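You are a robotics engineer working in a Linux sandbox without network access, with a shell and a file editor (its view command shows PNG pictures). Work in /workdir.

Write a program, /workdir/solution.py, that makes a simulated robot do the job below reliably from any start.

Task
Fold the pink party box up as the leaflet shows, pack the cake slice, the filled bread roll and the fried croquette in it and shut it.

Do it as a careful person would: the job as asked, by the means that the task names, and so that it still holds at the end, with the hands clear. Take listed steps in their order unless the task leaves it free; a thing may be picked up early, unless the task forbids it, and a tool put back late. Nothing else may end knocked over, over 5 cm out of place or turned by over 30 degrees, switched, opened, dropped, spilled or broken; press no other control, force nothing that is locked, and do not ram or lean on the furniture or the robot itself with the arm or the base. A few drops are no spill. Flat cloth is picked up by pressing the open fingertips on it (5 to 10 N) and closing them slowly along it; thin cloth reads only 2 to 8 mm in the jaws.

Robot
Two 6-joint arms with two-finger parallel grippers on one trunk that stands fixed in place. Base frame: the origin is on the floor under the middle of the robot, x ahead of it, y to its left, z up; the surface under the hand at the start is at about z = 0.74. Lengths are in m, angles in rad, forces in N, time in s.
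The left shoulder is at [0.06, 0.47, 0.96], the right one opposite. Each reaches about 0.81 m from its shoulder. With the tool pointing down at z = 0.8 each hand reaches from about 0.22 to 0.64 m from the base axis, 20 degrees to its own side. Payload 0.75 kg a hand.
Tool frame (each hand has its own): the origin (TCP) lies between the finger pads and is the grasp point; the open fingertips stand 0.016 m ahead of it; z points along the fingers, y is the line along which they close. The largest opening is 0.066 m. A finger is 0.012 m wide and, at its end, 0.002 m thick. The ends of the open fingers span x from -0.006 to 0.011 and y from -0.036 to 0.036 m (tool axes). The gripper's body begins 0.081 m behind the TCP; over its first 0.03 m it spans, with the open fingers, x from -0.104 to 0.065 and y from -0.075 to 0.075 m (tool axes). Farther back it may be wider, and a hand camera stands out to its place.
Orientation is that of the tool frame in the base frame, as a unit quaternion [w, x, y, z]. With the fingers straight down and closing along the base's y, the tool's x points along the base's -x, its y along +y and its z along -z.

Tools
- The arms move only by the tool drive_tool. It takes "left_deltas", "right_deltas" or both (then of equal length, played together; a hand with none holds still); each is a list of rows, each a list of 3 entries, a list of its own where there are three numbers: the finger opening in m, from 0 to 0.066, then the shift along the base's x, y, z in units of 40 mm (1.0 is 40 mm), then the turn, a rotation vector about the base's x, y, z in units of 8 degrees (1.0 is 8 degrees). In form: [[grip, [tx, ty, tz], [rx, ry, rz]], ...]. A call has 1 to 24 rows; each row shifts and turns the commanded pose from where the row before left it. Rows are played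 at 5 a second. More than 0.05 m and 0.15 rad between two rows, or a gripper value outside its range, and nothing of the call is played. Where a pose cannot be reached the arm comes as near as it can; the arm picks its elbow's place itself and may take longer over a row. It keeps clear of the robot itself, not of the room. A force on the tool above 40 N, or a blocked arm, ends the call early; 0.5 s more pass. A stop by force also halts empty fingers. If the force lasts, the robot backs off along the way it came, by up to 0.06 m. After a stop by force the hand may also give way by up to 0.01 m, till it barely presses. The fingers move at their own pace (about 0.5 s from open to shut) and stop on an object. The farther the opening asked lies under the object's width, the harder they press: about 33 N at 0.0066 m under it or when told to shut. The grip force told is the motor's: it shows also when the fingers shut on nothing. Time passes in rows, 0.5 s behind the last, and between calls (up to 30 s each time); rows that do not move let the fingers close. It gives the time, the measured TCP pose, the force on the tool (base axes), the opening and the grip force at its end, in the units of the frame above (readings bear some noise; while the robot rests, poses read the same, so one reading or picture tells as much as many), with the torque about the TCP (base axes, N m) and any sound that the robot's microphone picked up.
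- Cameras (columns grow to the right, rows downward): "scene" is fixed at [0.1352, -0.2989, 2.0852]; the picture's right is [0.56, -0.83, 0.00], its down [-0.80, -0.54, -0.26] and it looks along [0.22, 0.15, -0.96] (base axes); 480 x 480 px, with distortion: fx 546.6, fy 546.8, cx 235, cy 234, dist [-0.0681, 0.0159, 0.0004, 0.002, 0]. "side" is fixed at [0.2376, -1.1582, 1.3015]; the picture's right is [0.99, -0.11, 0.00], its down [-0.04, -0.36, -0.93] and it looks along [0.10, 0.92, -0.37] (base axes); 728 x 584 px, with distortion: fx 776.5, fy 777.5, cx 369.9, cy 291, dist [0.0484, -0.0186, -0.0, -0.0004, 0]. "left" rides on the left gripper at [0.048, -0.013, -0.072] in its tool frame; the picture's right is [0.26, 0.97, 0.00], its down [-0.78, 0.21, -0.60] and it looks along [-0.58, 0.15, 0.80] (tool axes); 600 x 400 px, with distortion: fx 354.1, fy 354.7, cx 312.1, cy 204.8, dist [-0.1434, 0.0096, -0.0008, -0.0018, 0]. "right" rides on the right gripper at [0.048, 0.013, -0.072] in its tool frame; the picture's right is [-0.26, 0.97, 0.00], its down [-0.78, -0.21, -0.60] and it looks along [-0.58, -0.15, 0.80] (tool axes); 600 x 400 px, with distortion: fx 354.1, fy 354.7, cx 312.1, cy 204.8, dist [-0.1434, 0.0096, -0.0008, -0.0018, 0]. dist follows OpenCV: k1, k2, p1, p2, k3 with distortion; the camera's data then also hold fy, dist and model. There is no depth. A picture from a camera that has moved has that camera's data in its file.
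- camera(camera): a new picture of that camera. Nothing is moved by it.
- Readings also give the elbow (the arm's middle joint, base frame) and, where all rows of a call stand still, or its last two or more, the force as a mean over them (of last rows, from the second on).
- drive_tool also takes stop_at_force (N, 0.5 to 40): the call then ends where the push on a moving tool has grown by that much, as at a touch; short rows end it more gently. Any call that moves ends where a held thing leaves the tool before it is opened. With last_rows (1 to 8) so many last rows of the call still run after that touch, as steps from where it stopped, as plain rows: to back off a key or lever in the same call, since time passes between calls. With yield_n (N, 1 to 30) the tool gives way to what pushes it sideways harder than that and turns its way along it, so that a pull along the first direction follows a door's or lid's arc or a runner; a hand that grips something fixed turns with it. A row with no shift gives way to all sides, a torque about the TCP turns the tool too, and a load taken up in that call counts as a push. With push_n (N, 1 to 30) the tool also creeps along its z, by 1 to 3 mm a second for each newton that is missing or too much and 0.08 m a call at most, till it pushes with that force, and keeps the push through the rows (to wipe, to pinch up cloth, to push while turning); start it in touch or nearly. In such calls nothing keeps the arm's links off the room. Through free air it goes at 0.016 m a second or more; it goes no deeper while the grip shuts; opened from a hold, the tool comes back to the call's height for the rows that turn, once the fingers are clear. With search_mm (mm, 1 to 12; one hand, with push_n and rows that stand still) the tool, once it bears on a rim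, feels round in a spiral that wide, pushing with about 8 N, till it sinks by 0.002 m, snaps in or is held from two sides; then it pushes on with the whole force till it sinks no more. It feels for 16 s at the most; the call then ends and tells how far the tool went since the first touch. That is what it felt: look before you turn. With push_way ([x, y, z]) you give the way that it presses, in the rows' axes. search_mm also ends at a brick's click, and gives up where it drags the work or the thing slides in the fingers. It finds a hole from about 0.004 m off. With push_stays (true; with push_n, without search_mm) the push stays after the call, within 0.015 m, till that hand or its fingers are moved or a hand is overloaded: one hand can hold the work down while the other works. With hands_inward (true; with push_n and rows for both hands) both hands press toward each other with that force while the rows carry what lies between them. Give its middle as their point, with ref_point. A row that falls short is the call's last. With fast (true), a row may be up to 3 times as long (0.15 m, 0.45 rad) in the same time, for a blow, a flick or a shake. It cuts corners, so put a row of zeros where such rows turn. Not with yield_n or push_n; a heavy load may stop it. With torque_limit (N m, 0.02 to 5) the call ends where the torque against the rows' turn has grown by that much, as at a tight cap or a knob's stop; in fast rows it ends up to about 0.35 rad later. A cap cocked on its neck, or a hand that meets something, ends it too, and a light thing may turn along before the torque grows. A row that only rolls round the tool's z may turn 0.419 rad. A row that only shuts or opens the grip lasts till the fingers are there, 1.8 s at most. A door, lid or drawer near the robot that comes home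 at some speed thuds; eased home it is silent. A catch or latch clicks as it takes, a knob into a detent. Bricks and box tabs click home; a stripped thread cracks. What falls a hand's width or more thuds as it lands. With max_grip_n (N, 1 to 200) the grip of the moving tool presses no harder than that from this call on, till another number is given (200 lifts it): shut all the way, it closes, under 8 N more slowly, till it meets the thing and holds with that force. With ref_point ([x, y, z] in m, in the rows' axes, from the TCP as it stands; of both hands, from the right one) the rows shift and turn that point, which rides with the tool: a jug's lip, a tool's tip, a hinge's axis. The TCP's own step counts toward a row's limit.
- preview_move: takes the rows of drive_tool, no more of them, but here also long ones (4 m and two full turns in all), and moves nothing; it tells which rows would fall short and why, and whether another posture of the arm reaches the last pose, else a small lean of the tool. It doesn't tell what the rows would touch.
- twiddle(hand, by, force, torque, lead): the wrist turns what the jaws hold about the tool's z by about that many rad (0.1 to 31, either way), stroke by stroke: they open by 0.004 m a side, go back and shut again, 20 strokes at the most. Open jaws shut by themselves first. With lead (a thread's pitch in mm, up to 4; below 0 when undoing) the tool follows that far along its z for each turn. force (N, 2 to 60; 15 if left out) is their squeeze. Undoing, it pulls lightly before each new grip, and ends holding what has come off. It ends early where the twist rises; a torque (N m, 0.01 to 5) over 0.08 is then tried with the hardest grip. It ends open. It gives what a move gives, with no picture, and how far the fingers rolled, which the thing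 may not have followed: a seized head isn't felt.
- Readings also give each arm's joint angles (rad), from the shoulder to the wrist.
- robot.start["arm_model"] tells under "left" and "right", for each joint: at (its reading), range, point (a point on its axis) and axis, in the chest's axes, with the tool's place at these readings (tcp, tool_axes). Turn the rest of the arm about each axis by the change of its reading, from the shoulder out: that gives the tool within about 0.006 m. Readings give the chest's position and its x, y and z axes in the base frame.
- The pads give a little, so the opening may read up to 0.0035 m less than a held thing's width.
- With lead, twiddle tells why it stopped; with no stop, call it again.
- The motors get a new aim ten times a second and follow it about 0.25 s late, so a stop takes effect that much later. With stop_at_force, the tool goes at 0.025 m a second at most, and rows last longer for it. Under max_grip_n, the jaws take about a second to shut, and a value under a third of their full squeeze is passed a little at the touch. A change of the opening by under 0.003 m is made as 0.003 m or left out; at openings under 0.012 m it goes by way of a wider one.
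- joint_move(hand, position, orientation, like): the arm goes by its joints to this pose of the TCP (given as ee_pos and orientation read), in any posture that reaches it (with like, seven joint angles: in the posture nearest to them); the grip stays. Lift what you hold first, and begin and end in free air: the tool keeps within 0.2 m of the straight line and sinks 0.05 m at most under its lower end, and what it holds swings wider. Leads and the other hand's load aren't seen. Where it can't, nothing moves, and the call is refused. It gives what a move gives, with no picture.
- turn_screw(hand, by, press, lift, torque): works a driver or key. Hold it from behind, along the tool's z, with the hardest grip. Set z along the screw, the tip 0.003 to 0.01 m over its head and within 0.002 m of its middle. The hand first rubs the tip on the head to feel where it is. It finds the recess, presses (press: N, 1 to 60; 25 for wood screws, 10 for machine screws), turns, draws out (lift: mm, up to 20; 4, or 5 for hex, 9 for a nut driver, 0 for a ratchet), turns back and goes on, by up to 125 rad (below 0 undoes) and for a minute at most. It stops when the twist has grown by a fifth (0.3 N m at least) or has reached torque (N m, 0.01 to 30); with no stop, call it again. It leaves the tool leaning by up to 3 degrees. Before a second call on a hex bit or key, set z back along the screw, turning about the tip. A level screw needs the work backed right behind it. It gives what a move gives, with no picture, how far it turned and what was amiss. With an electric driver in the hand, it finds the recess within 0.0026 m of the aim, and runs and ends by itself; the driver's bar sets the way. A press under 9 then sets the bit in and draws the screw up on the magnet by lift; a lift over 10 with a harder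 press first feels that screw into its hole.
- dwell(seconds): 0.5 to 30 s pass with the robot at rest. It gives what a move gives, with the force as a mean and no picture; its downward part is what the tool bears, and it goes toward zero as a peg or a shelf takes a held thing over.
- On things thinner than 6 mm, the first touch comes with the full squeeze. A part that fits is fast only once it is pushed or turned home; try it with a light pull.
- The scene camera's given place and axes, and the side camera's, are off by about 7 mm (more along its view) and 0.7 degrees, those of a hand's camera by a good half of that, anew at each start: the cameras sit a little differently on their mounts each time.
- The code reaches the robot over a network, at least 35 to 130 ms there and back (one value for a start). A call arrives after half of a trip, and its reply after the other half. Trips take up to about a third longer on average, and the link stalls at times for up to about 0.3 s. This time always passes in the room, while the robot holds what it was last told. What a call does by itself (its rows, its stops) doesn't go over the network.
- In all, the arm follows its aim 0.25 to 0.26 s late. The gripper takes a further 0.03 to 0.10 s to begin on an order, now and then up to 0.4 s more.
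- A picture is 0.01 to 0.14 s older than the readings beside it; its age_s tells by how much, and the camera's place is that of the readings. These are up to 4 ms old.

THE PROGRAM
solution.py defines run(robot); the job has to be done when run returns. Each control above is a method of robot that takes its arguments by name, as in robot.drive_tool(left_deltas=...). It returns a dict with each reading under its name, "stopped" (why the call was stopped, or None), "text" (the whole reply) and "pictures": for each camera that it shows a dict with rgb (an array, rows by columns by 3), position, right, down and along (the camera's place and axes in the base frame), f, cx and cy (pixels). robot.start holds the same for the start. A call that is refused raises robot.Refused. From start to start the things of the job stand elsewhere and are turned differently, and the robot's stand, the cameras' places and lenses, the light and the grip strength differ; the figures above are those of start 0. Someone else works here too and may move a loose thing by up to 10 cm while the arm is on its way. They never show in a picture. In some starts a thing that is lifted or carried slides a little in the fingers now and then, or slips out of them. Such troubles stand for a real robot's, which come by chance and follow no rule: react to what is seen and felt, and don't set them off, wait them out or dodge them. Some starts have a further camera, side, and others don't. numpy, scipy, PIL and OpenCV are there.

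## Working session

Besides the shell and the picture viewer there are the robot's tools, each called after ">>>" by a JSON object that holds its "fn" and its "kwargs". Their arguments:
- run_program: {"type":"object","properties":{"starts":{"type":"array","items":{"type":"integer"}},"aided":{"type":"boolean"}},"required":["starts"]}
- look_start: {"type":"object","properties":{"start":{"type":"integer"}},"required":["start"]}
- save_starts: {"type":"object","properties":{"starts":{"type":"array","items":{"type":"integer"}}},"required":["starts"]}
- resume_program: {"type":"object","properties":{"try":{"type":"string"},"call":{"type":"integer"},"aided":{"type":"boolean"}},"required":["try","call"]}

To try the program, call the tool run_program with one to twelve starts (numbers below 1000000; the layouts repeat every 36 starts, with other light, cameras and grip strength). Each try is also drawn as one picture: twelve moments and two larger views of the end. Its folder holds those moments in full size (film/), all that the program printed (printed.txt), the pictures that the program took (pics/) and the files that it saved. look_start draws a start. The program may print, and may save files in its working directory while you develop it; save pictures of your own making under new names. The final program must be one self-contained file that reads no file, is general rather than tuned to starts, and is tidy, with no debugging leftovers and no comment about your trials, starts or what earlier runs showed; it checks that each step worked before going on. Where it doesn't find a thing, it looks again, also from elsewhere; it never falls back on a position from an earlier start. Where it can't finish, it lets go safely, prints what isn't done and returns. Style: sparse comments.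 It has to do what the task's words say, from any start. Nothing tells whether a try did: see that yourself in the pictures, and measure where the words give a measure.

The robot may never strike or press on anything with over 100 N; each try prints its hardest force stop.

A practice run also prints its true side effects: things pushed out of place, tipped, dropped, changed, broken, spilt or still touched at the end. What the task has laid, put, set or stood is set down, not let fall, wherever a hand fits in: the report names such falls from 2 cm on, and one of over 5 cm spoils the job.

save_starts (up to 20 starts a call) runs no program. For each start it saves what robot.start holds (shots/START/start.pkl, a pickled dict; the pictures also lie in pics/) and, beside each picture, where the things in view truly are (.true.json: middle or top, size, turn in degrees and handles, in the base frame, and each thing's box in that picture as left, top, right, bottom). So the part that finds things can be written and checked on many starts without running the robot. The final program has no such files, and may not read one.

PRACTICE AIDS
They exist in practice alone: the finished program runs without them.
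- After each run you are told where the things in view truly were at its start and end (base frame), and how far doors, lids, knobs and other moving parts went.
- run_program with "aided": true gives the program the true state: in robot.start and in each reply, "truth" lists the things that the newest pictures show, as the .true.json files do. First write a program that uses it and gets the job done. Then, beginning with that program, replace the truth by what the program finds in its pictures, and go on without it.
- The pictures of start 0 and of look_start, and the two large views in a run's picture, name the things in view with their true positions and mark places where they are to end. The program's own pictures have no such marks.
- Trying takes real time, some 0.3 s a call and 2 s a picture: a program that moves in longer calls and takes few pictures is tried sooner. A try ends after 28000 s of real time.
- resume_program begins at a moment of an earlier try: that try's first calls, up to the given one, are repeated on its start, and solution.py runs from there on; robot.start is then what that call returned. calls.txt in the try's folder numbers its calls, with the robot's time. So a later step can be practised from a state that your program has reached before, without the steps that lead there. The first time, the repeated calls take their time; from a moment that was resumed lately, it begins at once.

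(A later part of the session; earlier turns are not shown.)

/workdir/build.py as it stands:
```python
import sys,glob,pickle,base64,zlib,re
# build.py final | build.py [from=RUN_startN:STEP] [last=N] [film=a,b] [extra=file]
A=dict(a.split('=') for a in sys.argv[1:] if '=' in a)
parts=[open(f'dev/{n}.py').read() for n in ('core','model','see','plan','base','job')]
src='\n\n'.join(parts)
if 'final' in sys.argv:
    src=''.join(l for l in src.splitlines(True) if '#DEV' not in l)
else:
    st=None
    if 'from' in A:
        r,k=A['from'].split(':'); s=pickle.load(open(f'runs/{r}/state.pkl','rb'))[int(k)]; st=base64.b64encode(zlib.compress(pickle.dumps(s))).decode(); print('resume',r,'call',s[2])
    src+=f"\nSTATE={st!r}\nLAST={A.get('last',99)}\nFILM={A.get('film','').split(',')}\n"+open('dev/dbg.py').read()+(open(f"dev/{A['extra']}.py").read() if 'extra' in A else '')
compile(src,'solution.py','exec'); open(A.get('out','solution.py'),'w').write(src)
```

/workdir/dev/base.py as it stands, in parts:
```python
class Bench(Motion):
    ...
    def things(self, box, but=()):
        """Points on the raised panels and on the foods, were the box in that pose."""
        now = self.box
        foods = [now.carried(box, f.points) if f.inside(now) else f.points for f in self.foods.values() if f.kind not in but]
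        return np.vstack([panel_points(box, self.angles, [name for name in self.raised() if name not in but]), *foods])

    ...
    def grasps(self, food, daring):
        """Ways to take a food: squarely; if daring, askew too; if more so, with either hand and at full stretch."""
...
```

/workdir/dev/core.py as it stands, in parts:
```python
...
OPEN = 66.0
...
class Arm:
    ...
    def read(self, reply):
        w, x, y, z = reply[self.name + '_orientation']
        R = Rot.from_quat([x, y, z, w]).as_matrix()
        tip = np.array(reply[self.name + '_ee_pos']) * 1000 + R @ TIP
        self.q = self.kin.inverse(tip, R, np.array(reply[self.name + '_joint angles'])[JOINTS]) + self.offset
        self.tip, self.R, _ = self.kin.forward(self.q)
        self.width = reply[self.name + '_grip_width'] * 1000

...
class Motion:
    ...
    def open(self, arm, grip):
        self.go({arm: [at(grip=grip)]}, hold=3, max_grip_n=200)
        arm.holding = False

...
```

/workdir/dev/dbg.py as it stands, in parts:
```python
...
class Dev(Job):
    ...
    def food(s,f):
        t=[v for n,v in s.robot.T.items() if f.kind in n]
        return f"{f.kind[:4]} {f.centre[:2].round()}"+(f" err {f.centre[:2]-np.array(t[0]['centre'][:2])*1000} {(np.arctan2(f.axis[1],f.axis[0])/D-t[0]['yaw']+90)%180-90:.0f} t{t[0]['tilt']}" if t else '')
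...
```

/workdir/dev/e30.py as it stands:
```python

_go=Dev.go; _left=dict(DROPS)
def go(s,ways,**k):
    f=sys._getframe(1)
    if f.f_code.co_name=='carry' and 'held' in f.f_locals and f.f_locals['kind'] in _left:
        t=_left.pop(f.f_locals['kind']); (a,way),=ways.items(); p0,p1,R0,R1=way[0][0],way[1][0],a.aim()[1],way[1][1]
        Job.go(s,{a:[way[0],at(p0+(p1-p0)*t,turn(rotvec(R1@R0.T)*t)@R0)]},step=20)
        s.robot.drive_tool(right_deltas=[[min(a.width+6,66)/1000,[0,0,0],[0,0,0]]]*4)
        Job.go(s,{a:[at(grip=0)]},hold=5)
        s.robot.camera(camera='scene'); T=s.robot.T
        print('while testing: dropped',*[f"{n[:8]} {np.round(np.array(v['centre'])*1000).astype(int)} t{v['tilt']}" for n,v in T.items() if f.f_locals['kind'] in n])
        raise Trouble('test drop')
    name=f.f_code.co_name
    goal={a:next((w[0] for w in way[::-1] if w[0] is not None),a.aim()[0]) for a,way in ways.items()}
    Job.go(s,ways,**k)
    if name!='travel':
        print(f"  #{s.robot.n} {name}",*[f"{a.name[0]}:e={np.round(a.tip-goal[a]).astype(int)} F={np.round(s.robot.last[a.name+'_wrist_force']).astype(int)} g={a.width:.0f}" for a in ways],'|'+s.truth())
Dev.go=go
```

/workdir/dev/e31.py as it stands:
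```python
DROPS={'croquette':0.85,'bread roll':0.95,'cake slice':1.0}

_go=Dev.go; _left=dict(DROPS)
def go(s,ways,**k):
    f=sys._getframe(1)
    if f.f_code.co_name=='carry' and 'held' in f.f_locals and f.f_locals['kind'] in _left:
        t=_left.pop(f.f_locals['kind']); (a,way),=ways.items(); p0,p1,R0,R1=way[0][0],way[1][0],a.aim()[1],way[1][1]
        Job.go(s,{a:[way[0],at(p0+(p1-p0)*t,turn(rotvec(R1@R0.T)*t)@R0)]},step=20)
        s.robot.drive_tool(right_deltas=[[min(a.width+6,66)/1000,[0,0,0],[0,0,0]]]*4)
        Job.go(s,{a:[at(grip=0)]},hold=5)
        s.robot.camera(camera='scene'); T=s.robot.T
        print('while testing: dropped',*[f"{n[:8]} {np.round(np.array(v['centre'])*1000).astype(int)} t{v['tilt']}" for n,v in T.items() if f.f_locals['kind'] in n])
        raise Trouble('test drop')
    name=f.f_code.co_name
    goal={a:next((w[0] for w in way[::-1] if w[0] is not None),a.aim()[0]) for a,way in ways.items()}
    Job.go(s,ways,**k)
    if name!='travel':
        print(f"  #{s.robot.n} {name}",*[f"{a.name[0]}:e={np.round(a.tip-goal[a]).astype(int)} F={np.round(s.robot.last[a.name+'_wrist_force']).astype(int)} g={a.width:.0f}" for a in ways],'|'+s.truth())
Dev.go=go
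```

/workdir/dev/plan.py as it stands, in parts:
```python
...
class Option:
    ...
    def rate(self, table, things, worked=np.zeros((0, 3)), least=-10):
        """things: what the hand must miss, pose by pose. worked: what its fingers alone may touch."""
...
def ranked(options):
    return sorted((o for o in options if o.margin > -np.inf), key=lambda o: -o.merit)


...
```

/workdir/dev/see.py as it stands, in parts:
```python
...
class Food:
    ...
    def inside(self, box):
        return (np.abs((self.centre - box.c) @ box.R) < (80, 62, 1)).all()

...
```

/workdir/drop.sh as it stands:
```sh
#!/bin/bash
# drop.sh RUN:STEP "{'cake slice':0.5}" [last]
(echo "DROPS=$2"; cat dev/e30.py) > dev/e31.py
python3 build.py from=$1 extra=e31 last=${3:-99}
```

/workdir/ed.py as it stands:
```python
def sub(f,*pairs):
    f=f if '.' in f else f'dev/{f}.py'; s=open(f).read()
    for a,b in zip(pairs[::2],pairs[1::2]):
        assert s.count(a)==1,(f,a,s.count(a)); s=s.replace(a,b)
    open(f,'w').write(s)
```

```bash
cd /workdir && python3 - <<'EOF'
from ed import sub
sub('base',
"""        grasps = ranked(o.rate(self.table, [things], least=-2) for o in self.grasps(food, daring))
        for o, (place, floor, tilt, extra) in product(grasps[:90], places):
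""",
"""        grasps = ranked(o.rate(self.table, [things], least=-2) for o in self.grasps(food, daring))
        for o in grasps:      # a wall may hide the food from the hovering hand's camera
            view = np.linspace(food.centre, o.p + o.R @ (57, 0, -163), 30)[6:]
            o.cost += max(20 - np.linalg.norm(things[:, None] - view, axis=2).min(initial=20), 0)
        for o, (place, floor, tilt, extra) in product(ranked(grasps)[:90], places):
""")
EOF
./drop.sh 116_start154:14 "{'croquette':0.85,'bread roll':0.62,'cake slice':1.0}"
```

```text
resume 116_start154 call 435
```

>>> {"fn": "resume_program", "kwargs": {"try": "116_start154", "call": 435, "aided": true}}

```text
start 154: the program ran to its end; ended at 1540 s after 245 calls; force stops 0; side effects: cajita bun was dropped, not set down; filled bread roll was let fall 5 cm into its place; picture: runs/123_start154/film.png
truly, at the start (base frame, m): pink party box middle [0.509, 0.27, 0.741], turned -27.0 degrees; cake slice middle [0.323, -0.122, 0.754], turned -94.0 degrees; pink party box inside top [0.51, 0.272, 0.743], turned -27.0 degrees; filled bread roll middle [0.503, -0.162, 0.754], turned -5.0 degrees; fried croquette middle [0.549, -0.072, 0.75], turned 54.0 degrees; pink party box left back ear middle [0.452, 0.403, 0.741], turned to 0.0 degrees (shut 90.0, open 0.0); pink party box left side middle [0.41, 0.32, 0.741], turned to -0.0 degrees (shut 90.0, open 0.0); pink party box back wall middle [0.552, 0.356, 0.741], turned to -0.0 degrees (shut 90.0, open 0.0); pink party box left lid wing middle [0.506, 0.484, 0.741], turned to 0.0 degrees (shut 90.0, open 0.0); pink party box left front ear middle [0.369, 0.237, 0.741], turned to -0.0 degrees (shut 90.0, open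 0.0); pink party box lid middle [0.592, 0.437, 0.741], turned to -0.0 degrees (shut 90.0, open 0.0); pink party box front wall middle [0.466, 0.185, 0.741], turned to -0.0 degrees (shut 90.0, open 0.0); pink party box right back ear middle [0.649, 0.304, 0.741], turned to 0.0 degrees (shut 90.0, open 0.0); pink party box right side middle [0.608, 0.221, 0.741], turned to -0.0 degrees (shut 90.0, open 0.0); pink party box wall top middle [0.452, 0.156, 0.741], turned to -0.0 degrees (shut 90.0, open 0.0); pink party box right lid wing middle [0.682, 0.396, 0.741], turned to 0.0 degrees (shut 90.0, open 0.0)
truly, at the end (base frame, m): pink party box middle [0.381, 0.015, 0.741], turned 1.0 degrees; cake slice middle [0.317, -0.279, 0.754], turned 180.0 degrees; pink party box inside top [0.381, 0.017, 0.743], turned 1.0 degrees; filled bread roll middle [0.398, -0.07, 0.763], turned 9.0 degrees; fried croquette middle [0.384, 0.054, 0.753], turned -180.0 degrees; pink party box lid flap middle [0.378, 0.24, 0.851], turned to 66.8 degrees (shut 90.0, open 0.0); pink party box left lid wing middle [0.302, 0.179, 0.818], turned to 90.7 degrees (shut 90.0, open 0.0); pink party box lid middle [0.379, 0.187, 0.798], turned to -0.6 degrees (shut 90.0, open 0.0); pink party box right lid wing middle [0.452, 0.182, 0.818], turned to 101.2 degrees (shut 90.0, open 0.0); pink party box wall top middle [0.383, -0.048, 0.8], turned to 87.7 degrees (shut 90.0, open 0.0); pink party box front wall middle [0.383, -0.052, 0.771], turned to 89.5 degrees (shut 90.0, open 0.0); pink party box inner wall middle [0.382, -0.044, 0.771], turned to 91.6 degrees (shut 90.0, open 0.0); pink party box left front ear middle [0.331, -0.049, 0.77], turned to 89.6 degrees (shut 90.0, open 0.0);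 pink party box back wall middle [0.38, 0.107, 0.755], turned to 28.4 degrees (shut 90.0, open 0.0); pink party box left back ear middle [0.329, 0.075, 0.77], turned to 94.6 degrees (shut 90.0, open 0.0); pink party box right side middle [0.463, 0.017, 0.771], turned to 90.4 degrees (shut 90.0, open 0.0)
truly, parts that move: pink party box left back ear turns from 90 (shut) to 0 (open) degrees: 0 at the start, 0 to 94.8 on the way, 94.6 at the end; pink party box left side turns from 90 (shut) to 0 (open) degrees: -0 at the start, -0 to 90.8 on the way, 90.8 at the end; pink party box back wall turns from 90 (shut) to 0 (open) degrees: -0 at the start, -0 to 28.6 on the way, 28.4 at the end; pink party box left lid wing turns from 90 (shut) to 0 (open) degrees: 0 at the start, 0 to 90.7 on the way, 90.7 at the end; pink party box left front ear turns from 90 (shut) to 0 (open) degrees: -0 at the start, -0 to 89.6 on the way, 89.6 at the end; pink party box lid turns from 90 (shut) to 0 (open) degrees: -0 at the start, -0.6 to -0 on the way, -0.6 at the end; pink party box front wall turns from 90 (shut) to 0 (open) degrees: -0 at the start, -0 to 89.6 on the way, 89.5 at the end; pink party box right back ear turns from 90 (shut) to 0 (open) degrees: 0 at the start, 0 to 94.2 on the way, 93.9 at the end
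14 while testing: dropped fried cr [392 -28 753] t0
14 trying again: test drop
14 trying again: the croquette is not held well
15 while testing: dropped filled b [398 -70 763] t114
15 trying again: the bread roll is not where it should be
15 trying again: the bread roll is not where it should be
15 trying again: the bread roll is not where it should be
15 NOT DONE pack the bread roll cpu 90
```

```bash
cd /workdir && grep -v "^  #\|confirm\|inspect\|^plan" runs/123_start154/log.txt | cut -c1-170
```

```text
=== step 14 pack the croquette from call 435 cpu 0
grasp croq [ 426. -294.] err [4.1 3.4] 0 t0
carry [388.  53.] m=7 r:7(things) c=4 z=[0. 0.] b=[-1. -0.] 0
close croq [ 426. -294.] err [4.2 3.4] 0 t0 shift [ 0.1 -0. ] z [-0.  0.]
while testing: dropped fried cr [392 -28 753] t0
trying again: test drop
table 234.0 -460.0 foods cake [ 319. -276.] err [1.9 2.8] 0 t0 brea [ 500. -276.] err [1.9 2.4] 8 t0 croq [393. -27.] err [1.3 1.1] 1 t0
grasp croq [391. -24.] err [-1.2  3.9] 2 t0
carry [ 420. -320.] m=-1 r:-1(things) c=0 z=[0. 0.] b=[-1. -0.] 0
close croq [391. -24.] err [-1.4  4.2] 4 t0 shift [-0.1  0.3] z [0. 0.]
trying again: the croquette is not held well
table 234.0 -460.0 foods cake [ 319. -276.] err [1.8 2.6] 0 t0 brea [ 500. -276.] err [1.9 2.4] 8 t0 croq [393. -19.] err [1.  1.2] 1 t0
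grasp croq [394. -16.] err [1.7 4. ] 2 t0
carry [ 420. -320.] m=2 r:2(things) c=24 z=[0. 0.] b=[ 0. -1.] 0
close croq [393. -16.] err [1.4 4. ] 2 t0 shift [-0.2 -0.1] z [-0.  0.]
carried croq [ 421. -325.] err [4.8 3.9] 1 t0 in box axes [  40.9 -349.4]
grasp croq [ 420. -326.] err [4.4 3. ] 0 t0
carry [387.  66.] m=7 r:7(things) c=4 z=[0. 0.] b=[-1.  0.] 0
close croq [ 420. -326.] err [4.1 2.6] -0 t0 shift [-0.3 -0.5] z [0. 0.]
carried croq [384.  56.] err [-0.1  3.1] 0 t0 in box axes [ 3.3 38.3]
=== step 15 pack the bread roll from call 508 cpu 13
grasp brea [ 503. -273.] err [4.8 4.8] 8 t0
carry [342.  15.] m=8 r:8(given) c=0 z=[0. 0.] b=[ 1. -0.] 0
close brea [ 503. -273.] err [5.3 4.9] 8 t0 shift [0.4 0.1] z [ 0. -0.]
while testing: dropped filled b [398 -70 763] t114
trying again: test drop
trying again: the bread roll is not where it should be
trying again: the bread roll is not where it should be
trying again: the bread roll is not where it should be
trying again: the bread roll is not where it should be
trying again: the bread roll is not where it should be
NOT DONE pack the bread roll
```

```bash
cd /workdir && ./drop.sh 116_start154:14 "{'croquette':0.66,'cake slice':1.0}"
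```

```text
resume 116_start154 call 435
```

>>> {"fn": "resume_program", "kwargs": {"try": "116_start154", "call": 435, "aided": true}}

```text
start 154: the program ran to its end; ended at 1258 s after 110 calls; force stops 0; side effects: cajita cake was dropped, not set down; cake slice was let fall 8 cm into its place; picture: runs/124_start154/film.png
truly, at the start (base frame, m): pink party box middle [0.509, 0.27, 0.741], turned -27.0 degrees; cake slice middle [0.323, -0.122, 0.754], turned -94.0 degrees; pink party box inside top [0.51, 0.272, 0.743], turned -27.0 degrees; filled bread roll middle [0.503, -0.162, 0.754], turned -5.0 degrees; fried croquette middle [0.549, -0.072, 0.75], turned 54.0 degrees; pink party box left back ear middle [0.452, 0.403, 0.741], turned to 0.0 degrees (shut 90.0, open 0.0); pink party box left side middle [0.41, 0.32, 0.741], turned to -0.0 degrees (shut 90.0, open 0.0); pink party box back wall middle [0.552, 0.356, 0.741], turned to -0.0 degrees (shut 90.0, open 0.0); pink party box left lid wing middle [0.506, 0.484, 0.741], turned to 0.0 degrees (shut 90.0, open 0.0); pink party box left front ear middle [0.369, 0.237, 0.741], turned to -0.0 degrees (shut 90.0, open 0.0); pink party box lid middle [0.592, 0.437, 0.741], turned to -0.0 degrees (shut 90.0, open 0.0); pink party box front wall middle [0.466, 0.185, 0.741], turned to -0.0 degrees (shut 90.0, open 0.0); pink party box right back ear middle [0.649, 0.304, 0.741], turned to 0.0 degrees (shut 90.0, open 0.0); pink party box right side middle [0.608, 0.221, 0.741], turned to -0.0 degrees (shut 90.0, open 0.0); pink party box wall top middle [0.452, 0.156, 0.741], turned to -0.0 degrees (shut 90.0, open 0.0); pink party box right lid wing middle [0.682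, 0.396, 0.741], turned to 0.0 degrees (shut 90.0, open 0.0)
truly, at the end (base frame, m): pink party box middle [0.384, 0.006, 0.741], turned -2.0 degrees; cake slice middle [0.412, -0.001, 0.757], turned 178.0 degrees; filled bread roll middle [0.343, 0.006, 0.757], turned -14.0 degrees; pink party box wall top middle [0.382, -0.058, 0.8], turned to 89.2 degrees (shut 90.0, open 0.0); pink party box left front ear middle [0.33, -0.056, 0.77], turned to 89.6 degrees (shut 90.0, open 0.0); pink party box front wall middle [0.382, -0.061, 0.771], turned to 89.5 degrees (shut 90.0, open 0.0); pink party box inner wall middle [0.382, -0.054, 0.771], turned to 90.1 degrees (shut 90.0, open 0.0); pink party box lid flap middle [0.382, -0.049, 0.768], turned to 84.7 degrees (shut 90.0, open 0.0); pink party box left side middle [0.303, 0.008, 0.771], turned to 90.8 degrees (shut 90.0, open 0.0); pink party box left lid wing middle [0.307, 0.013, 0.775], turned to 90.7 degrees (shut 90.0, open 0.0); pink party box lid middle [0.384, 0.013, 0.796], turned to 95.0 degrees (shut 90.0, open 0.0); pink party box left back ear middle [0.334, 0.071, 0.77], turned to 89.9 degrees (shut 90.0, open 0.0); pink party box back wall middle [0.386, 0.073, 0.771], turned to 88.0 degrees (shut 90.0, open 0.0); pink party box right lid wing middle [0.457, 0.009, 0.775], turned to 100.6 degrees (shut 90.0, open 0.0); pink party box right side middle [0.465, 0.003, 0.771], turned to 90.4 degrees (shut 90.0, open 0.0); pink party box right back ear middle [0.438, 0.068, 0.77], turned to 89.5 degrees (shut 90.0, open 0.0)
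truly, parts that move: pink party box left back ear turns from 90 (shut) to 0 (open) degrees: 0 at the start, 0 to 94.8 on the way, 89.9 at the end; pink party box left side turns from 90 (shut) to 0 (open) degrees: -0 at the start, -0 to 90.8 on the way, 90.8 at the end; pink party box back wall turns from 90 (shut) to 0 (open) degrees: -0 at the start, -0 to 90.6 on the way, 88 at the end; pink party box left lid wing turns from 90 (shut) to 0 (open) degrees: 0 at the start, 0 to 90.7 on the way, 90.7 at the end; pink party box left front ear turns from 90 (shut) to 0 (open) degrees: -0 at the start, -0 to 89.7 on the way, 89.6 at the end; pink party box lid turns from 90 (shut) to 0 (open) degrees: -0 at the start, -0.3 to 95.1 on the way, 95 at the end; pink party box front wall turns from 90 (shut) to 0 (open) degrees: -0 at the start, -0 to 90.1 on the way, 89.5 at the end; pink party box right back ear turns from 90 (shut) to 0 (open) degrees: 0 at the start, 0 to 94.2 on the way, 89.5 at the end
14 while testing: dropped fried cr [ 391 -160  752] t90
14 trying again: test drop
16 while testing: dropped cake sli [412   3 757] t0
16 trying again: test drop
16 trying again: no way is found to move the cake slice
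16 trying again: no way is found to move the cake slice
17 DONE at call 545 cpu 31
```

```bash
cd /workdir && grep -v "^  #\|confirm\|inspect\|^close" runs/124_start154/log.txt | cut -c1-150
```

```text
=== step 14 pack the croquette from call 435 cpu 0
plan [384.  12.  -2.] m=24 l:24(j7) c=0 z=[-0.  -0.6] b=[ 1. -0.] 0 r:25(j7) c=0 z=[0.  0.8] b=[ 1. -0.] 0
grasp croq [ 426. -294.] err [4.1 3.4] 0 t0
carry [388.  53.] m=7 r:7(things) c=4 z=[0. 0.] b=[-1. -0.] 0
while testing: dropped fried cr [ 391 -160  752] t90
trying again: test drop
table 234.0 -460.0 foods cake [ 319. -276.] err [2.2 2.8] -0 t0 brea [ 500. -276.] err [1.9 2.4] 8 t0 croq [ 392. -157.] err [0.8 2.7] -0 t90
plan [384.  12.  -1.] m=24 l:24(j7) c=0 z=[-0.  -0.6] b=[ 1. -0.] 0 r:25(j7) c=0 z=[0.  0.8] b=[ 1. -0.] 0
grasp croq [ 393. -157.] err [1.8 3.1] 1 t90
carry [388.  52.] m=7 r:7(things) c=4 z=[0. 0.] b=[-0.9  0.5] 0
carried croq [389.  51.] err [-0.7  4.4] -0 t90 in box axes [ 4.2 39.3]
=== step 15 pack the bread roll from call 470 cpu 9
plan [384.  12.  -2.] m=24 l:24(j7) c=0 z=[-0.  -0.6] b=[ 1. -0.] 0 r:25(j7) c=0 z=[0.  0.8] b=[ 1. -0.] 0
grasp brea [ 503. -273.] err [5.3 5.2] 8 t0
carry [345.  11.] m=8 r:8(things) c=0 z=[0. 0.] b=[ 1. -0.] 0
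carried brea [347.  13.] err [3.3 2.7] 14 t0 in box axes [-36.9  -0.5]
=== step 16 pack the cake slice from call 485 cpu 22
plan [384.  12.  -2.] m=24 l:24(j7) c=0 z=[-0.  -0.6] b=[ 1. -0.] 0 r:25(j7) c=0 z=[0.  0.8] b=[ 1. -0.] 0
grasp cake [ 319. -277.] err [2.  1.9] -0 t0
carry [414.   5.] m=4 r:4(things) c=2 z=[ 0.2 -0. ] b=[ 1. -0.] 0
while testing: dropped cake sli [412   3 757] t0
trying again: test drop
table 234.0 -460.0 foods cake [413.   4.] err [1.3 1.4] 0 t0 brea [345.  11.] err [0.7 0.8] 14 t0 croq [391.  48.] err [1.2 1.2] 1 t90
plan [384.  11.  -2.] m=24 l:24(j7) c=0 z=[-0.  -0.6] b=[ 1. -0.] 0 r:25(j7) c=0 z=[0.  0.8] b=[ 1. -0.] 0
trying again: no way is found to move the cake slice
table 234.0 -460.0 foods cake [414.   4.] err [1.6 1.5] 0 t0 brea [344.  11.] err [0.5 0.8] 14 t0 croq [391.  48.] err [1.3 1.2] 0 t90
plan [384.  11.  -2.] m=24 l:24(j7) c=0 z=[-0.  -0.6] b=[ 1. -0.] 0 r:25(j7) c=0 z=[0.  0.8] b=[ 1. -0.] 0
trying again: no way is found to move the cake slice
table 234.0 -460.0 foods cake [414.   4.] err [1.6 1.5] 0 t0 brea [344.  11.] err [0.5 0.8] 14 t0 croq [391.  48.] err [1.2 1.2] 1 t90
=== step 17 shut the lid from call 523 cpu 28
plan [384.  11.  -2.] m=24 l:24(j7) c=0 z=[-0.  -0.6] b=[ 1. -0.] 0 r:25(j7) c=0 z=[0.  0.8] b=[ 1. -0.] 0
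  leaves lf=69(85)?0.78/0.59
DONE at call 545
```

```bash
cd /workdir && python3 - <<'EOF'
from ed import sub
sub('base',
"""        for (arm, cant, short), (angle, width, cost), flip in product(stretches, ways, (0, 180)):
""",
"""        play = 11 if food.inside(self.box) else 22
        for (arm, cant, short), (angle, width, cost), flip in product(stretches, ways, (0, 180)):
""",
"min(span + 22, OPEN)","min(span + play, OPEN)")
EOF
awk 'length>128' dev/{job,base}.py
python3 - <<'EOF'
s=open('/workdir/dev/e30.py').read()
s=s.replace("_left=dict(DROPS)","_left={k:list(np.atleast_1d(v)) for k,v in DROPS.items()}").replace("f.f_locals['kind'] in _left:","_left.get(f.f_locals['kind']) and f.f_locals['o'].height==74 and f.f_locals['p1'][1]>-100 and len(list(ways.values())[0])==2 and k.get('free'):").replace("t=_left.pop(f.f_locals['kind'])","t=_left[f.f_locals['kind']].pop(0)")
open('/workdir/dev/e30.py','w').write(s)
EOF
./drop.sh 116_start154:16 "{'cake slice':[0.64,1.0]}"
```

```text
resume 116_start154 call 465
```

>>> {"fn": "resume_program", "kwargs": {"try": "116_start154", "call": 465, "aided": true}}

```text
start 154: the program ran to its end; ended at 1237 s after 70 calls; force stops 0; side effects: cajita cake was dropped, not set down; cake slice was let fall 8 cm into its place; picture: runs/125_start154/film.png
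truly, at the start (base frame, m): pink party box middle [0.509, 0.27, 0.741], turned -27.0 degrees; cake slice middle [0.323, -0.122, 0.754], turned -94.0 degrees; pink party box inside top [0.51, 0.272, 0.743], turned -27.0 degrees; filled bread roll middle [0.503, -0.162, 0.754], turned -5.0 degrees; fried croquette middle [0.549, -0.072, 0.75], turned 54.0 degrees; pink party box left back ear middle [0.452, 0.403, 0.741], turned to 0.0 degrees (shut 90.0, open 0.0); pink party box left side middle [0.41, 0.32, 0.741], turned to -0.0 degrees (shut 90.0, open 0.0); pink party box back wall middle [0.552, 0.356, 0.741], turned to -0.0 degrees (shut 90.0, open 0.0); pink party box left lid wing middle [0.506, 0.484, 0.741], turned to 0.0 degrees (shut 90.0, open 0.0); pink party box left front ear middle [0.369, 0.237, 0.741], turned to -0.0 degrees (shut 90.0, open 0.0); pink party box lid middle [0.592, 0.437, 0.741], turned to -0.0 degrees (shut 90.0, open 0.0); pink party box front wall middle [0.466, 0.185, 0.741], turned to -0.0 degrees (shut 90.0, open 0.0); pink party box right back ear middle [0.649, 0.304, 0.741], turned to 0.0 degrees (shut 90.0, open 0.0); pink party box right side middle [0.608, 0.221, 0.741], turned to -0.0 degrees (shut 90.0, open 0.0); pink party box wall top middle [0.452, 0.156, 0.741], turned to -0.0 degrees (shut 90.0, open 0.0); pink party box right lid wing middle [0.682, 0.396, 0.741], turned to 0.0 degrees (shut 90.0, open 0.0)
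truly, at the end (base frame, m): pink party box middle [0.383, 0.026, 0.741], turned 0.0 degrees; cake slice middle [0.415, 0.001, 0.757], turned 178.0 degrees; filled bread roll middle [0.337, 0.024, 0.757], turned -8.0 degrees; pink party box wall top middle [0.382, -0.037, 0.8], turned to 88.4 degrees (shut 90.0, open 0.0); pink party box left front ear middle [0.331, -0.037, 0.77], turned to 89.6 degrees (shut 90.0, open 0.0); pink party box front wall middle [0.382, -0.041, 0.771], turned to 89.5 degrees (shut 90.0, open 0.0); pink party box inner wall middle [0.382, -0.034, 0.771], turned to 90.9 degrees (shut 90.0, open 0.0); pink party box lid flap middle [0.382, -0.029, 0.768], turned to 84.8 degrees (shut 90.0, open 0.0); pink party box left side middle [0.302, 0.027, 0.771], turned to 90.8 degrees (shut 90.0, open 0.0); pink party box left lid wing middle [0.306, 0.032, 0.775], turned to 90.7 degrees (shut 90.0, open 0.0); pink party box lid middle [0.383, 0.033, 0.796], turned to 95.0 degrees (shut 90.0, open 0.0); pink party box left back ear middle [0.332, 0.09, 0.77], turned to 90.0 degrees (shut 90.0, open 0.0); pink party box back wall middle [0.383, 0.094, 0.771], turned to 88.0 degrees (shut 90.0, open 0.0); pink party box right back ear middle [0.435, 0.089, 0.77], turned to 89.5 degrees (shut 90.0, open 0.0); pink party box right lid wing middle [0.456, 0.03, 0.775], turned to 100.4 degrees (shut 90.0, open 0.0); pink party box right side middle [0.464, 0.025, 0.771], turned to 90.4 degrees (shut 90.0, open 0.0)
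truly, parts that move: pink party box left back ear turns from 90 (shut) to 0 (open) degrees: 0 at the start, 0 to 94.8 on the way, 90 at the end; pink party box left side turns from 90 (shut) to 0 (open) degrees: -0 at the start, -0 to 90.8 on the way, 90.8 at the end; pink party box back wall turns from 90 (shut) to 0 (open) degrees: -0 at the start, -0 to 90.6 on the way, 88 at the end; pink party box left lid wing turns from 90 (shut) to 0 (open) degrees: 0 at the start, 0 to 90.7 on the way, 90.7 at the end; pink party box left front ear turns from 90 (shut) to 0 (open) degrees: -0 at the start, -0 to 90.1 on the way, 89.6 at the end; pink party box lid turns from 90 (shut) to 0 (open) degrees: -0 at the start, -0.4 to 95 on the way, 95 at the end; pink party box front wall turns from 90 (shut) to 0 (open) degrees: -0 at the start, -0 to 90.4 on the way, 89.5 at the end; pink party box right back ear turns from 90 (shut) to 0 (open) degrees: 0 at the start, 0 to 94.2 on the way, 89.5 at the end
16 while testing: dropped cake sli [382 -98 754] t0
16 trying again: test drop
16 while testing: dropped cake sli [414   2 757] t0
16 trying again: test drop
16 trying again: no way is found to move the cake slice
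17 DONE at call 535 cpu 10
```

```bash
cd /workdir && grep -v "^  #\|confirm\|inspect\|^close" runs/125_start154/log.txt | cut -c1-150
```

```text
=== step 16 pack the cake slice from call 465 cpu 0
plan [384.  13.  -2.] m=24 l:24(j7) c=0 z=[-0.  -0.6] b=[ 1. -0.] 0 r:25(j7) c=0 z=[0.  0.8] b=[ 1. -0.] 0
grasp cake [ 319. -277.] err [2.1 2.1] -0 t0
carry [414.   6.] m=4 r:4(things) c=2 z=[ 0.2 -0. ] b=[ 1. -0.] 0
while testing: dropped cake sli [382 -98 754] t0
trying again: test drop
table 234.0 -460.0 foods cake [383. -96.] err [0.8 2.4] 1 t0 brea [339.  12.] err [1.4 1.3] 9 t0 croq [388.  49.] err [-1.1  2.2] 0 t0
plan [384.  11.  -1.] m=8 l:24(j7) c=0 z=[-0.  -0.6] b=[ 1. -0.] 0 r:25(j7) c=0 z=[0.  0.8] b=[ 1. -0.] 0
grasp cake [383. -97.] err [1.3 1.1] -0 t0
carry [414.   4.] m=1 r:1(things) c=0 z=[0. 0.] b=[-1. -0.] 0
while testing: dropped cake sli [414   2 757] t0
trying again: test drop
table 234.0 -460.0 foods cake [416.   4.] err [2.4 1.5] 1 t0 brea [337.  26.] err [0.4 1.2] 8 t0 croq [386.  64.] err [0.3 2.1] 0 t0
plan [382.  26.  -0.] m=23 l:23(j7) c=0 z=[-0.  -0.6] b=[ 1. -0.] 0 r:26(j7) c=0 z=[0.  0.8] b=[ 1. -0.] 0
trying again: no way is found to move the cake slice
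table 234.0 -460.0 foods cake [416.   4.] err [2.4 1.6] 1 t0 brea [337.  26.] err [0.4 1.2] 8 t0 croq [386.  64.] err [0.4 2.1] 0 t0
=== step 17 shut the lid from call 513 cpu 7
plan [382.  28.  -0.] m=23 l:23(j7) c=0 z=[-0.  -0.6] b=[ 1. -0.] 0 r:26(j7) c=0 z=[0.  0.8] b=[ 1. -0.] 0
  leaves lf=70(85)?0.74/0.59
DONE at call 535
```

```bash
cd /workdir && ./drop.sh 116_start154:16 "{'cake slice':[0.675,1.0]}"
```

```text
resume 116_start154 call 465
```

>>> {"fn": "resume_program", "kwargs": {"try": "116_start154", "call": 465, "aided": true}}

```text
start 154: the program ran to its end; ended at 1269 s after 87 calls; force stops 0; side effects: cajita cake was dropped, not set down; cake slice was let fall 8 cm into its place; picture: runs/126_start154/film.png
truly, at the start (base frame, m): pink party box middle [0.509, 0.27, 0.741], turned -27.0 degrees; cake slice middle [0.323, -0.122, 0.754], turned -94.0 degrees; pink party box inside top [0.51, 0.272, 0.743], turned -27.0 degrees; filled bread roll middle [0.503, -0.162, 0.754], turned -5.0 degrees; fried croquette middle [0.549, -0.072, 0.75], turned 54.0 degrees; pink party box left back ear middle [0.452, 0.403, 0.741], turned to 0.0 degrees (shut 90.0, open 0.0); pink party box left side middle [0.41, 0.32, 0.741], turned to -0.0 degrees (shut 90.0, open 0.0); pink party box back wall middle [0.552, 0.356, 0.741], turned to -0.0 degrees (shut 90.0, open 0.0); pink party box left lid wing middle [0.506, 0.484, 0.741], turned to 0.0 degrees (shut 90.0, open 0.0); pink party box left front ear middle [0.369, 0.237, 0.741], turned to -0.0 degrees (shut 90.0, open 0.0); pink party box lid middle [0.592, 0.437, 0.741], turned to -0.0 degrees (shut 90.0, open 0.0); pink party box front wall middle [0.466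, 0.185, 0.741], turned to -0.0 degrees (shut 90.0, open 0.0); pink party box right back ear middle [0.649, 0.304, 0.741], turned to 0.0 degrees (shut 90.0, open 0.0); pink party box right side middle [0.608, 0.221, 0.741], turned to -0.0 degrees (shut 90.0, open 0.0); pink party box wall top middle [0.452, 0.156, 0.741], turned to -0.0 degrees (shut 90.0, open 0.0); pink party box right lid wing middle [0.682, 0.396, 0.741], turned to 0.0 degrees (shut 90.0, open 0.0)
truly, at the end (base frame, m): pink party box middle [0.381, 0.048, 0.741], turned 0.0 degrees; cake slice middle [0.41, 0.043, 0.757], turned -180.0 degrees; filled bread roll middle [0.335, 0.048, 0.757], turned -7.0 degrees; fried croquette middle [0.385, 0.086, 0.753], turned -179.0 degrees; pink party box wall top middle [0.381, -0.016, 0.8], turned to 89.1 degrees (shut 90.0, open 0.0); pink party box left front ear middle [0.329, -0.016, 0.77], turned to 89.6 degrees (shut 90.0, open 0.0); pink party box front wall middle [0.381, -0.019, 0.771], turned to 89.5 degrees (shut 90.0, open 0.0); pink party box inner wall middle [0.381, -0.012, 0.771], turned to 90.2 degrees (shut 90.0, open 0.0); pink party box lid flap middle [0.381, -0.007, 0.768], turned to 84.7 degrees (shut 90.0, open 0.0); pink party box left side middle [0.299, 0.048, 0.771], turned to 90.7 degrees (shut 90.0, open 0.0); pink party box left lid wing middle [0.304, 0.053, 0.775], turned to 90.7 degrees (shut 90.0, open 0.0); pink party box lid middle [0.381, 0.055, 0.796], turned to 95.0 degrees (shut 90.0, open 0.0); pink party box left back ear middle [0.329, 0.111, 0.77], turned to 90.1 degrees (shut 90.0, open 0.0); pink party box back wall middle [0.38, 0.116, 0.771], turned to 88.0 degrees (shut 90.0, open 0.0); pink party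 box right back ear middle [0.432, 0.111, 0.77], turned to 89.5 degrees (shut 90.0, open 0.0); pink party box right lid wing middle [0.454, 0.053, 0.775], turned to 100.5 degrees (shut 90.0, open 0.0)
truly, parts that move: pink party box left back ear turns from 90 (shut) to 0 (open) degrees: 0 at the start, 0 to 94.8 on the way, 90.1 at the end; pink party box left side turns from 90 (shut) to 0 (open) degrees: -0 at the start, -0 to 90.8 on the way, 90.7 at the end; pink party box back wall turns from 90 (shut) to 0 (open) degrees: -0 at the start, -0 to 90.6 on the way, 88 at the end; pink party box left lid wing turns from 90 (shut) to 0 (open) degrees: 0 at the start, 0 to 90.7 on the way, 90.7 at the end; pink party box left front ear turns from 90 (shut) to 0 (open) degrees: -0 at the start, -0 to 90 on the way, 89.6 at the end; pink party box lid turns from 90 (shut) to 0 (open) degrees: -0 at the start, -0.3 to 95.1 on the way, 95 at the end; pink party box front wall turns from 90 (shut) to 0 (open) degrees: -0 at the start, -0 to 90.4 on the way, 89.5 at the end; pink party box right back ear turns from 90 (shut) to 0 (open) degrees: 0 at the start, 0 to 94.2 on the way, 89.5 at the end
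16 while testing: dropped cake sli [383 -92 754] t0
16 trying again: test drop
16 trying again: the cake slice has moved
16 while testing: dropped cake sli [410  44 757] t0
16 trying again: test drop
17 DONE at call 552 cpu 13
```

```bash
cd /workdir && grep -v "^  #\|confirm\|inspect\|^close" runs/126_start154/log.txt | cut -c1-150
```

```text
=== step 16 pack the cake slice from call 465 cpu 0
plan [384.  13.  -2.] m=24 l:24(j7) c=0 z=[-0.  -0.6] b=[ 1. -0.] 0 r:25(j7) c=0 z=[0.  0.8] b=[ 1. -0.] 0
grasp cake [ 319. -277.] err [2.4 1.9] -0 t0
carry [414.   6.] m=4 r:4(things) c=2 z=[ 0.2 -0. ] b=[ 1. -0.] 0
while testing: dropped cake sli [383 -92 754] t0
trying again: test drop
table 234.0 -460.0 foods cake [382. -90.] err [-0.9  2.5] -0 t0 brea [339.  12.] err [1.4 1.3] 9 t0 croq [388.  49.] err [-0.8  2.2] -0 t0
goal [385.  50.   0.] m=23
drag [385.  50.   0.] m=27 l:27(things) c=0 z=[0. 0.] b=[-0. -1.] 0
plan [380.  49.   0.] m=23 l:23(j7) c=0 z=[ 0.  -0.6] b=[1. 0.] 0 r:27(j7) c=0 z=[-0.   0.8] b=[1. 0.] 0
grasp cake [385. -91.] err [1.6 1.1] -0 t0
carry [410.  43.] m=2 r:2(things) c=3 z=[0.4 0.1] b=[-0.9 -0.2] 0
trying again: the cake slice has moved
table 234.0 -460.0 foods cake [382. -89.] err [-0.5  2.7] 0 t0 brea [336.  51.] err [1.1 0.8] 7 t0 croq [384.  89.] err [-1.2  1.7] 1 t0
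plan [380.  49.   0.] m=23 l:23(j7) c=0 z=[ 0.  -0.6] b=[1. 0.] 0 r:27(j7) c=0 z=[-0.   0.8] b=[1. 0.] 0
grasp cake [385. -91.] err [2.2 0.7] 1 t0
carry [415.  47.] m=5 r:5(given) c=7 z=[0.4 0.1] b=[-0.9 -0.2] 0
while testing: dropped cake sli [410  44 757] t0
trying again: test drop
table 234.0 -460.0 foods cake [411.  46.] err [0.8 2.4] 1 t0 brea [336.  51.] err [1.1 0.9] 7 t0 croq [384.  88.] err [-0.8  1.2] -0 t0
=== step 17 shut the lid from call 530 cpu 11
plan [380.  48.   0.] m=23 l:23(j7) c=0 z=[ 0.  -0.6] b=[1. 0.] 0 r:27(j7) c=0 z=[-0.   0.8] b=[1. 0.] 0
  leaves lf=69(85)?0.76/0.61
DONE at call 552
```

```bash
cd /workdir && ls && ls old && ls runs | tail -5 && wc -l solution.py dev/*.py
```

```text
an1.py
an2.py
an3.py
build.py
cal.py
cal2.py
cal3.py
dev
drop.sh
dry.py
ed.py
fg.py
fg2.py
fmap.py
hand.py
hub.py
hub2.py
ident.py
ld.py
le.py
le2.py
lf.py
mont.py
old
p1.py
pics
pk.py
pv.py
r1.py
r2.py
reach.py
rect.py
rp.py
runs
shots
sim.py
solution.py
st.py
start0
t1.py
top.py
v
vh.py
vs.py
vt.py
dev1
dev_071
dev_072
dev_073
dev_080
dev_087
dev_109
dev_117
final_081.py
final_109.py
final_117.py
122_start154
123_start154
124_start154
125_start154
126_start154
  1854 solution.py
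   442 dev/base.py
    30 dev/c1.py
   281 dev/core.py
   104 dev/dbg.py
    22 dev/e1.py
    14 dev/e10.py
    12 dev/e11.py
    14 dev/e12.py
    29 dev/e13.py
    10 dev/e14.py
    25 dev/e15.py
    15 dev/e16.py
     6 dev/e17.py
    19 dev/e2.py
    27 dev/e20.py
    26 dev/e21.py
    12 dev/e22.py
    11 dev/e23.py
    25 dev/e24.py
    22 dev/e3.py
    18 dev/e30.py
    19 dev/e31.py
    23 dev/e4.py
    20 dev/e5.py
    17 dev/e6.py
    13 dev/e7.py
    15 dev/e8.py
    17 dev/e9.py
   441 dev/job.py
    25 dev/kin.py
    86 dev/model.py
   271 dev/ops.py
   131 dev/plan.py
    22 dev/probe_sync.py
   336 dev/see.py
     3 dev/t.py
    70 dev/x0.py
   118 dev/x1.py
   131 dev/x2.py
  4776 total
```

```bash
cd /workdir && diff -r old/dev_117 dev -x __pycache__ | head -300
```

```text
diff -r -x __pycache__ old/dev_117/base.py dev/base.py
9a10
>         self.taken = None      # the food that was taken up and has not been set down since
354a356
>         play = 11 if food.inside(self.box) else 22
361c363
<                 pose = p + Z * abs(cant) * 0.3 - R[:, 2] * (short, short, 0), lean(closing, cant) @ R, min(span + 22, OPEN)
---
>                 pose = p + Z * abs(cant) * 0.3 - R[:, 2] * (short, short, 0), lean(closing, cant) @ R, min(span + play, OPEN)
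369c371,374
<         for o, (place, floor, tilt, extra) in product(grasps[:90], places):
---
>         for o in grasps:      # a wall may hide the food from the hovering hand's camera
>             view = np.linspace(food.centre, o.p + o.R @ (57, 0, -163), 30)[6:]
>             o.cost += max(20 - np.linalg.norm(things[:, None] - view, axis=2).min(initial=20), 0)
>         for o, (place, floor, tilt, extra) in product(ranked(grasps)[:90], places):
419c424
<         held, rise = arm.width, o.up * o.height / o.up[2]
---
>         held, rise, self.taken = arm.width, o.up * o.height / o.up[2], kind
433a439
>         self.taken = None
Only in dev: c1.py
Only in dev: dbg.py
Only in dev: e1.py
Only in dev: e10.py
Only in dev: e11.py
Only in dev: e12.py
Only in dev: e13.py
Only in dev: e14.py
Only in dev: e15.py
Only in dev: e16.py
Only in dev: e17.py
Only in dev: e2.py
Only in dev: e20.py
Only in dev: e21.py
Only in dev: e22.py
Only in dev: e23.py
Only in dev: e24.py
Only in dev: e3.py
Only in dev: e30.py
Only in dev: e31.py
Only in dev: e4.py
Only in dev: e5.py
Only in dev: e6.py
Only in dev: e7.py
Only in dev: e8.py
Only in dev: e9.py
diff -r -x __pycache__ old/dev_117/job.py dev/job.py
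277c277,279
<         others = [f for f in self.foods.values() if f is not food]
---
>         if not food.inside(self.box) and food.gap(panel_points(self.box, self.angles, self.raised())) < 45:
>             self.drag(Pose(*self.box(0, 70)[:2], self.box.yaw))      # the wall leaves the hand no room
>         others = [f for f in self.foods.values() if f.kind != kind]
290,291c292,295
<         clear = all(f.gap(np.linspace(food.centre, spot, 30)) > 48 for f in others)
<         self.carry(kind, lambda food: self.transfers(food, places, 16 if clear else 42, 1) or self.fetches(food))
---
>         things, path = self.things(self.box, [kind]), np.linspace(food.centre, spot, 30)
>         passed = things[np.linalg.norm(things[:, None, :2] - path[:, :2], axis=2).min(1) < 48]
>         height = np.maximum(passed[:, 2] - TABLE + 14, 42).max(initial=16)
>         self.carry(kind, lambda food: self.transfers(food, places, height, 1) or self.fetches(food))
303c307
<         """In the box and, as far as can be had, out of the way of the lid's wings and flap; these nudge round things aside."""
---
>         """In the box and, if it can be had, set down clear of the lid's wings and flap; these nudge round things aside."""
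306,307c310,311
<         clear = np.abs(x).max() < 68 and y.min() > -48
<         return food.inside(self.box) and (clear or kind != 'cake slice' or self.attempt > 2)
---
>         clear = np.abs(x).max() < 68 and y.min() > -48 or kind != 'cake slice'
>         return food.inside(self.box) and (clear and kind != self.taken or self.attempt > 2)
322c326
<             self.set_aside(kind)
---
>             return self.set_aside(kind)
Only in dev: kin.py
Only in dev: ops.py
Only in dev: probe_sync.py
Only in dev: t.py
Only in dev: x0.py
Only in dev: x1.py
Only in dev: x2.py
```

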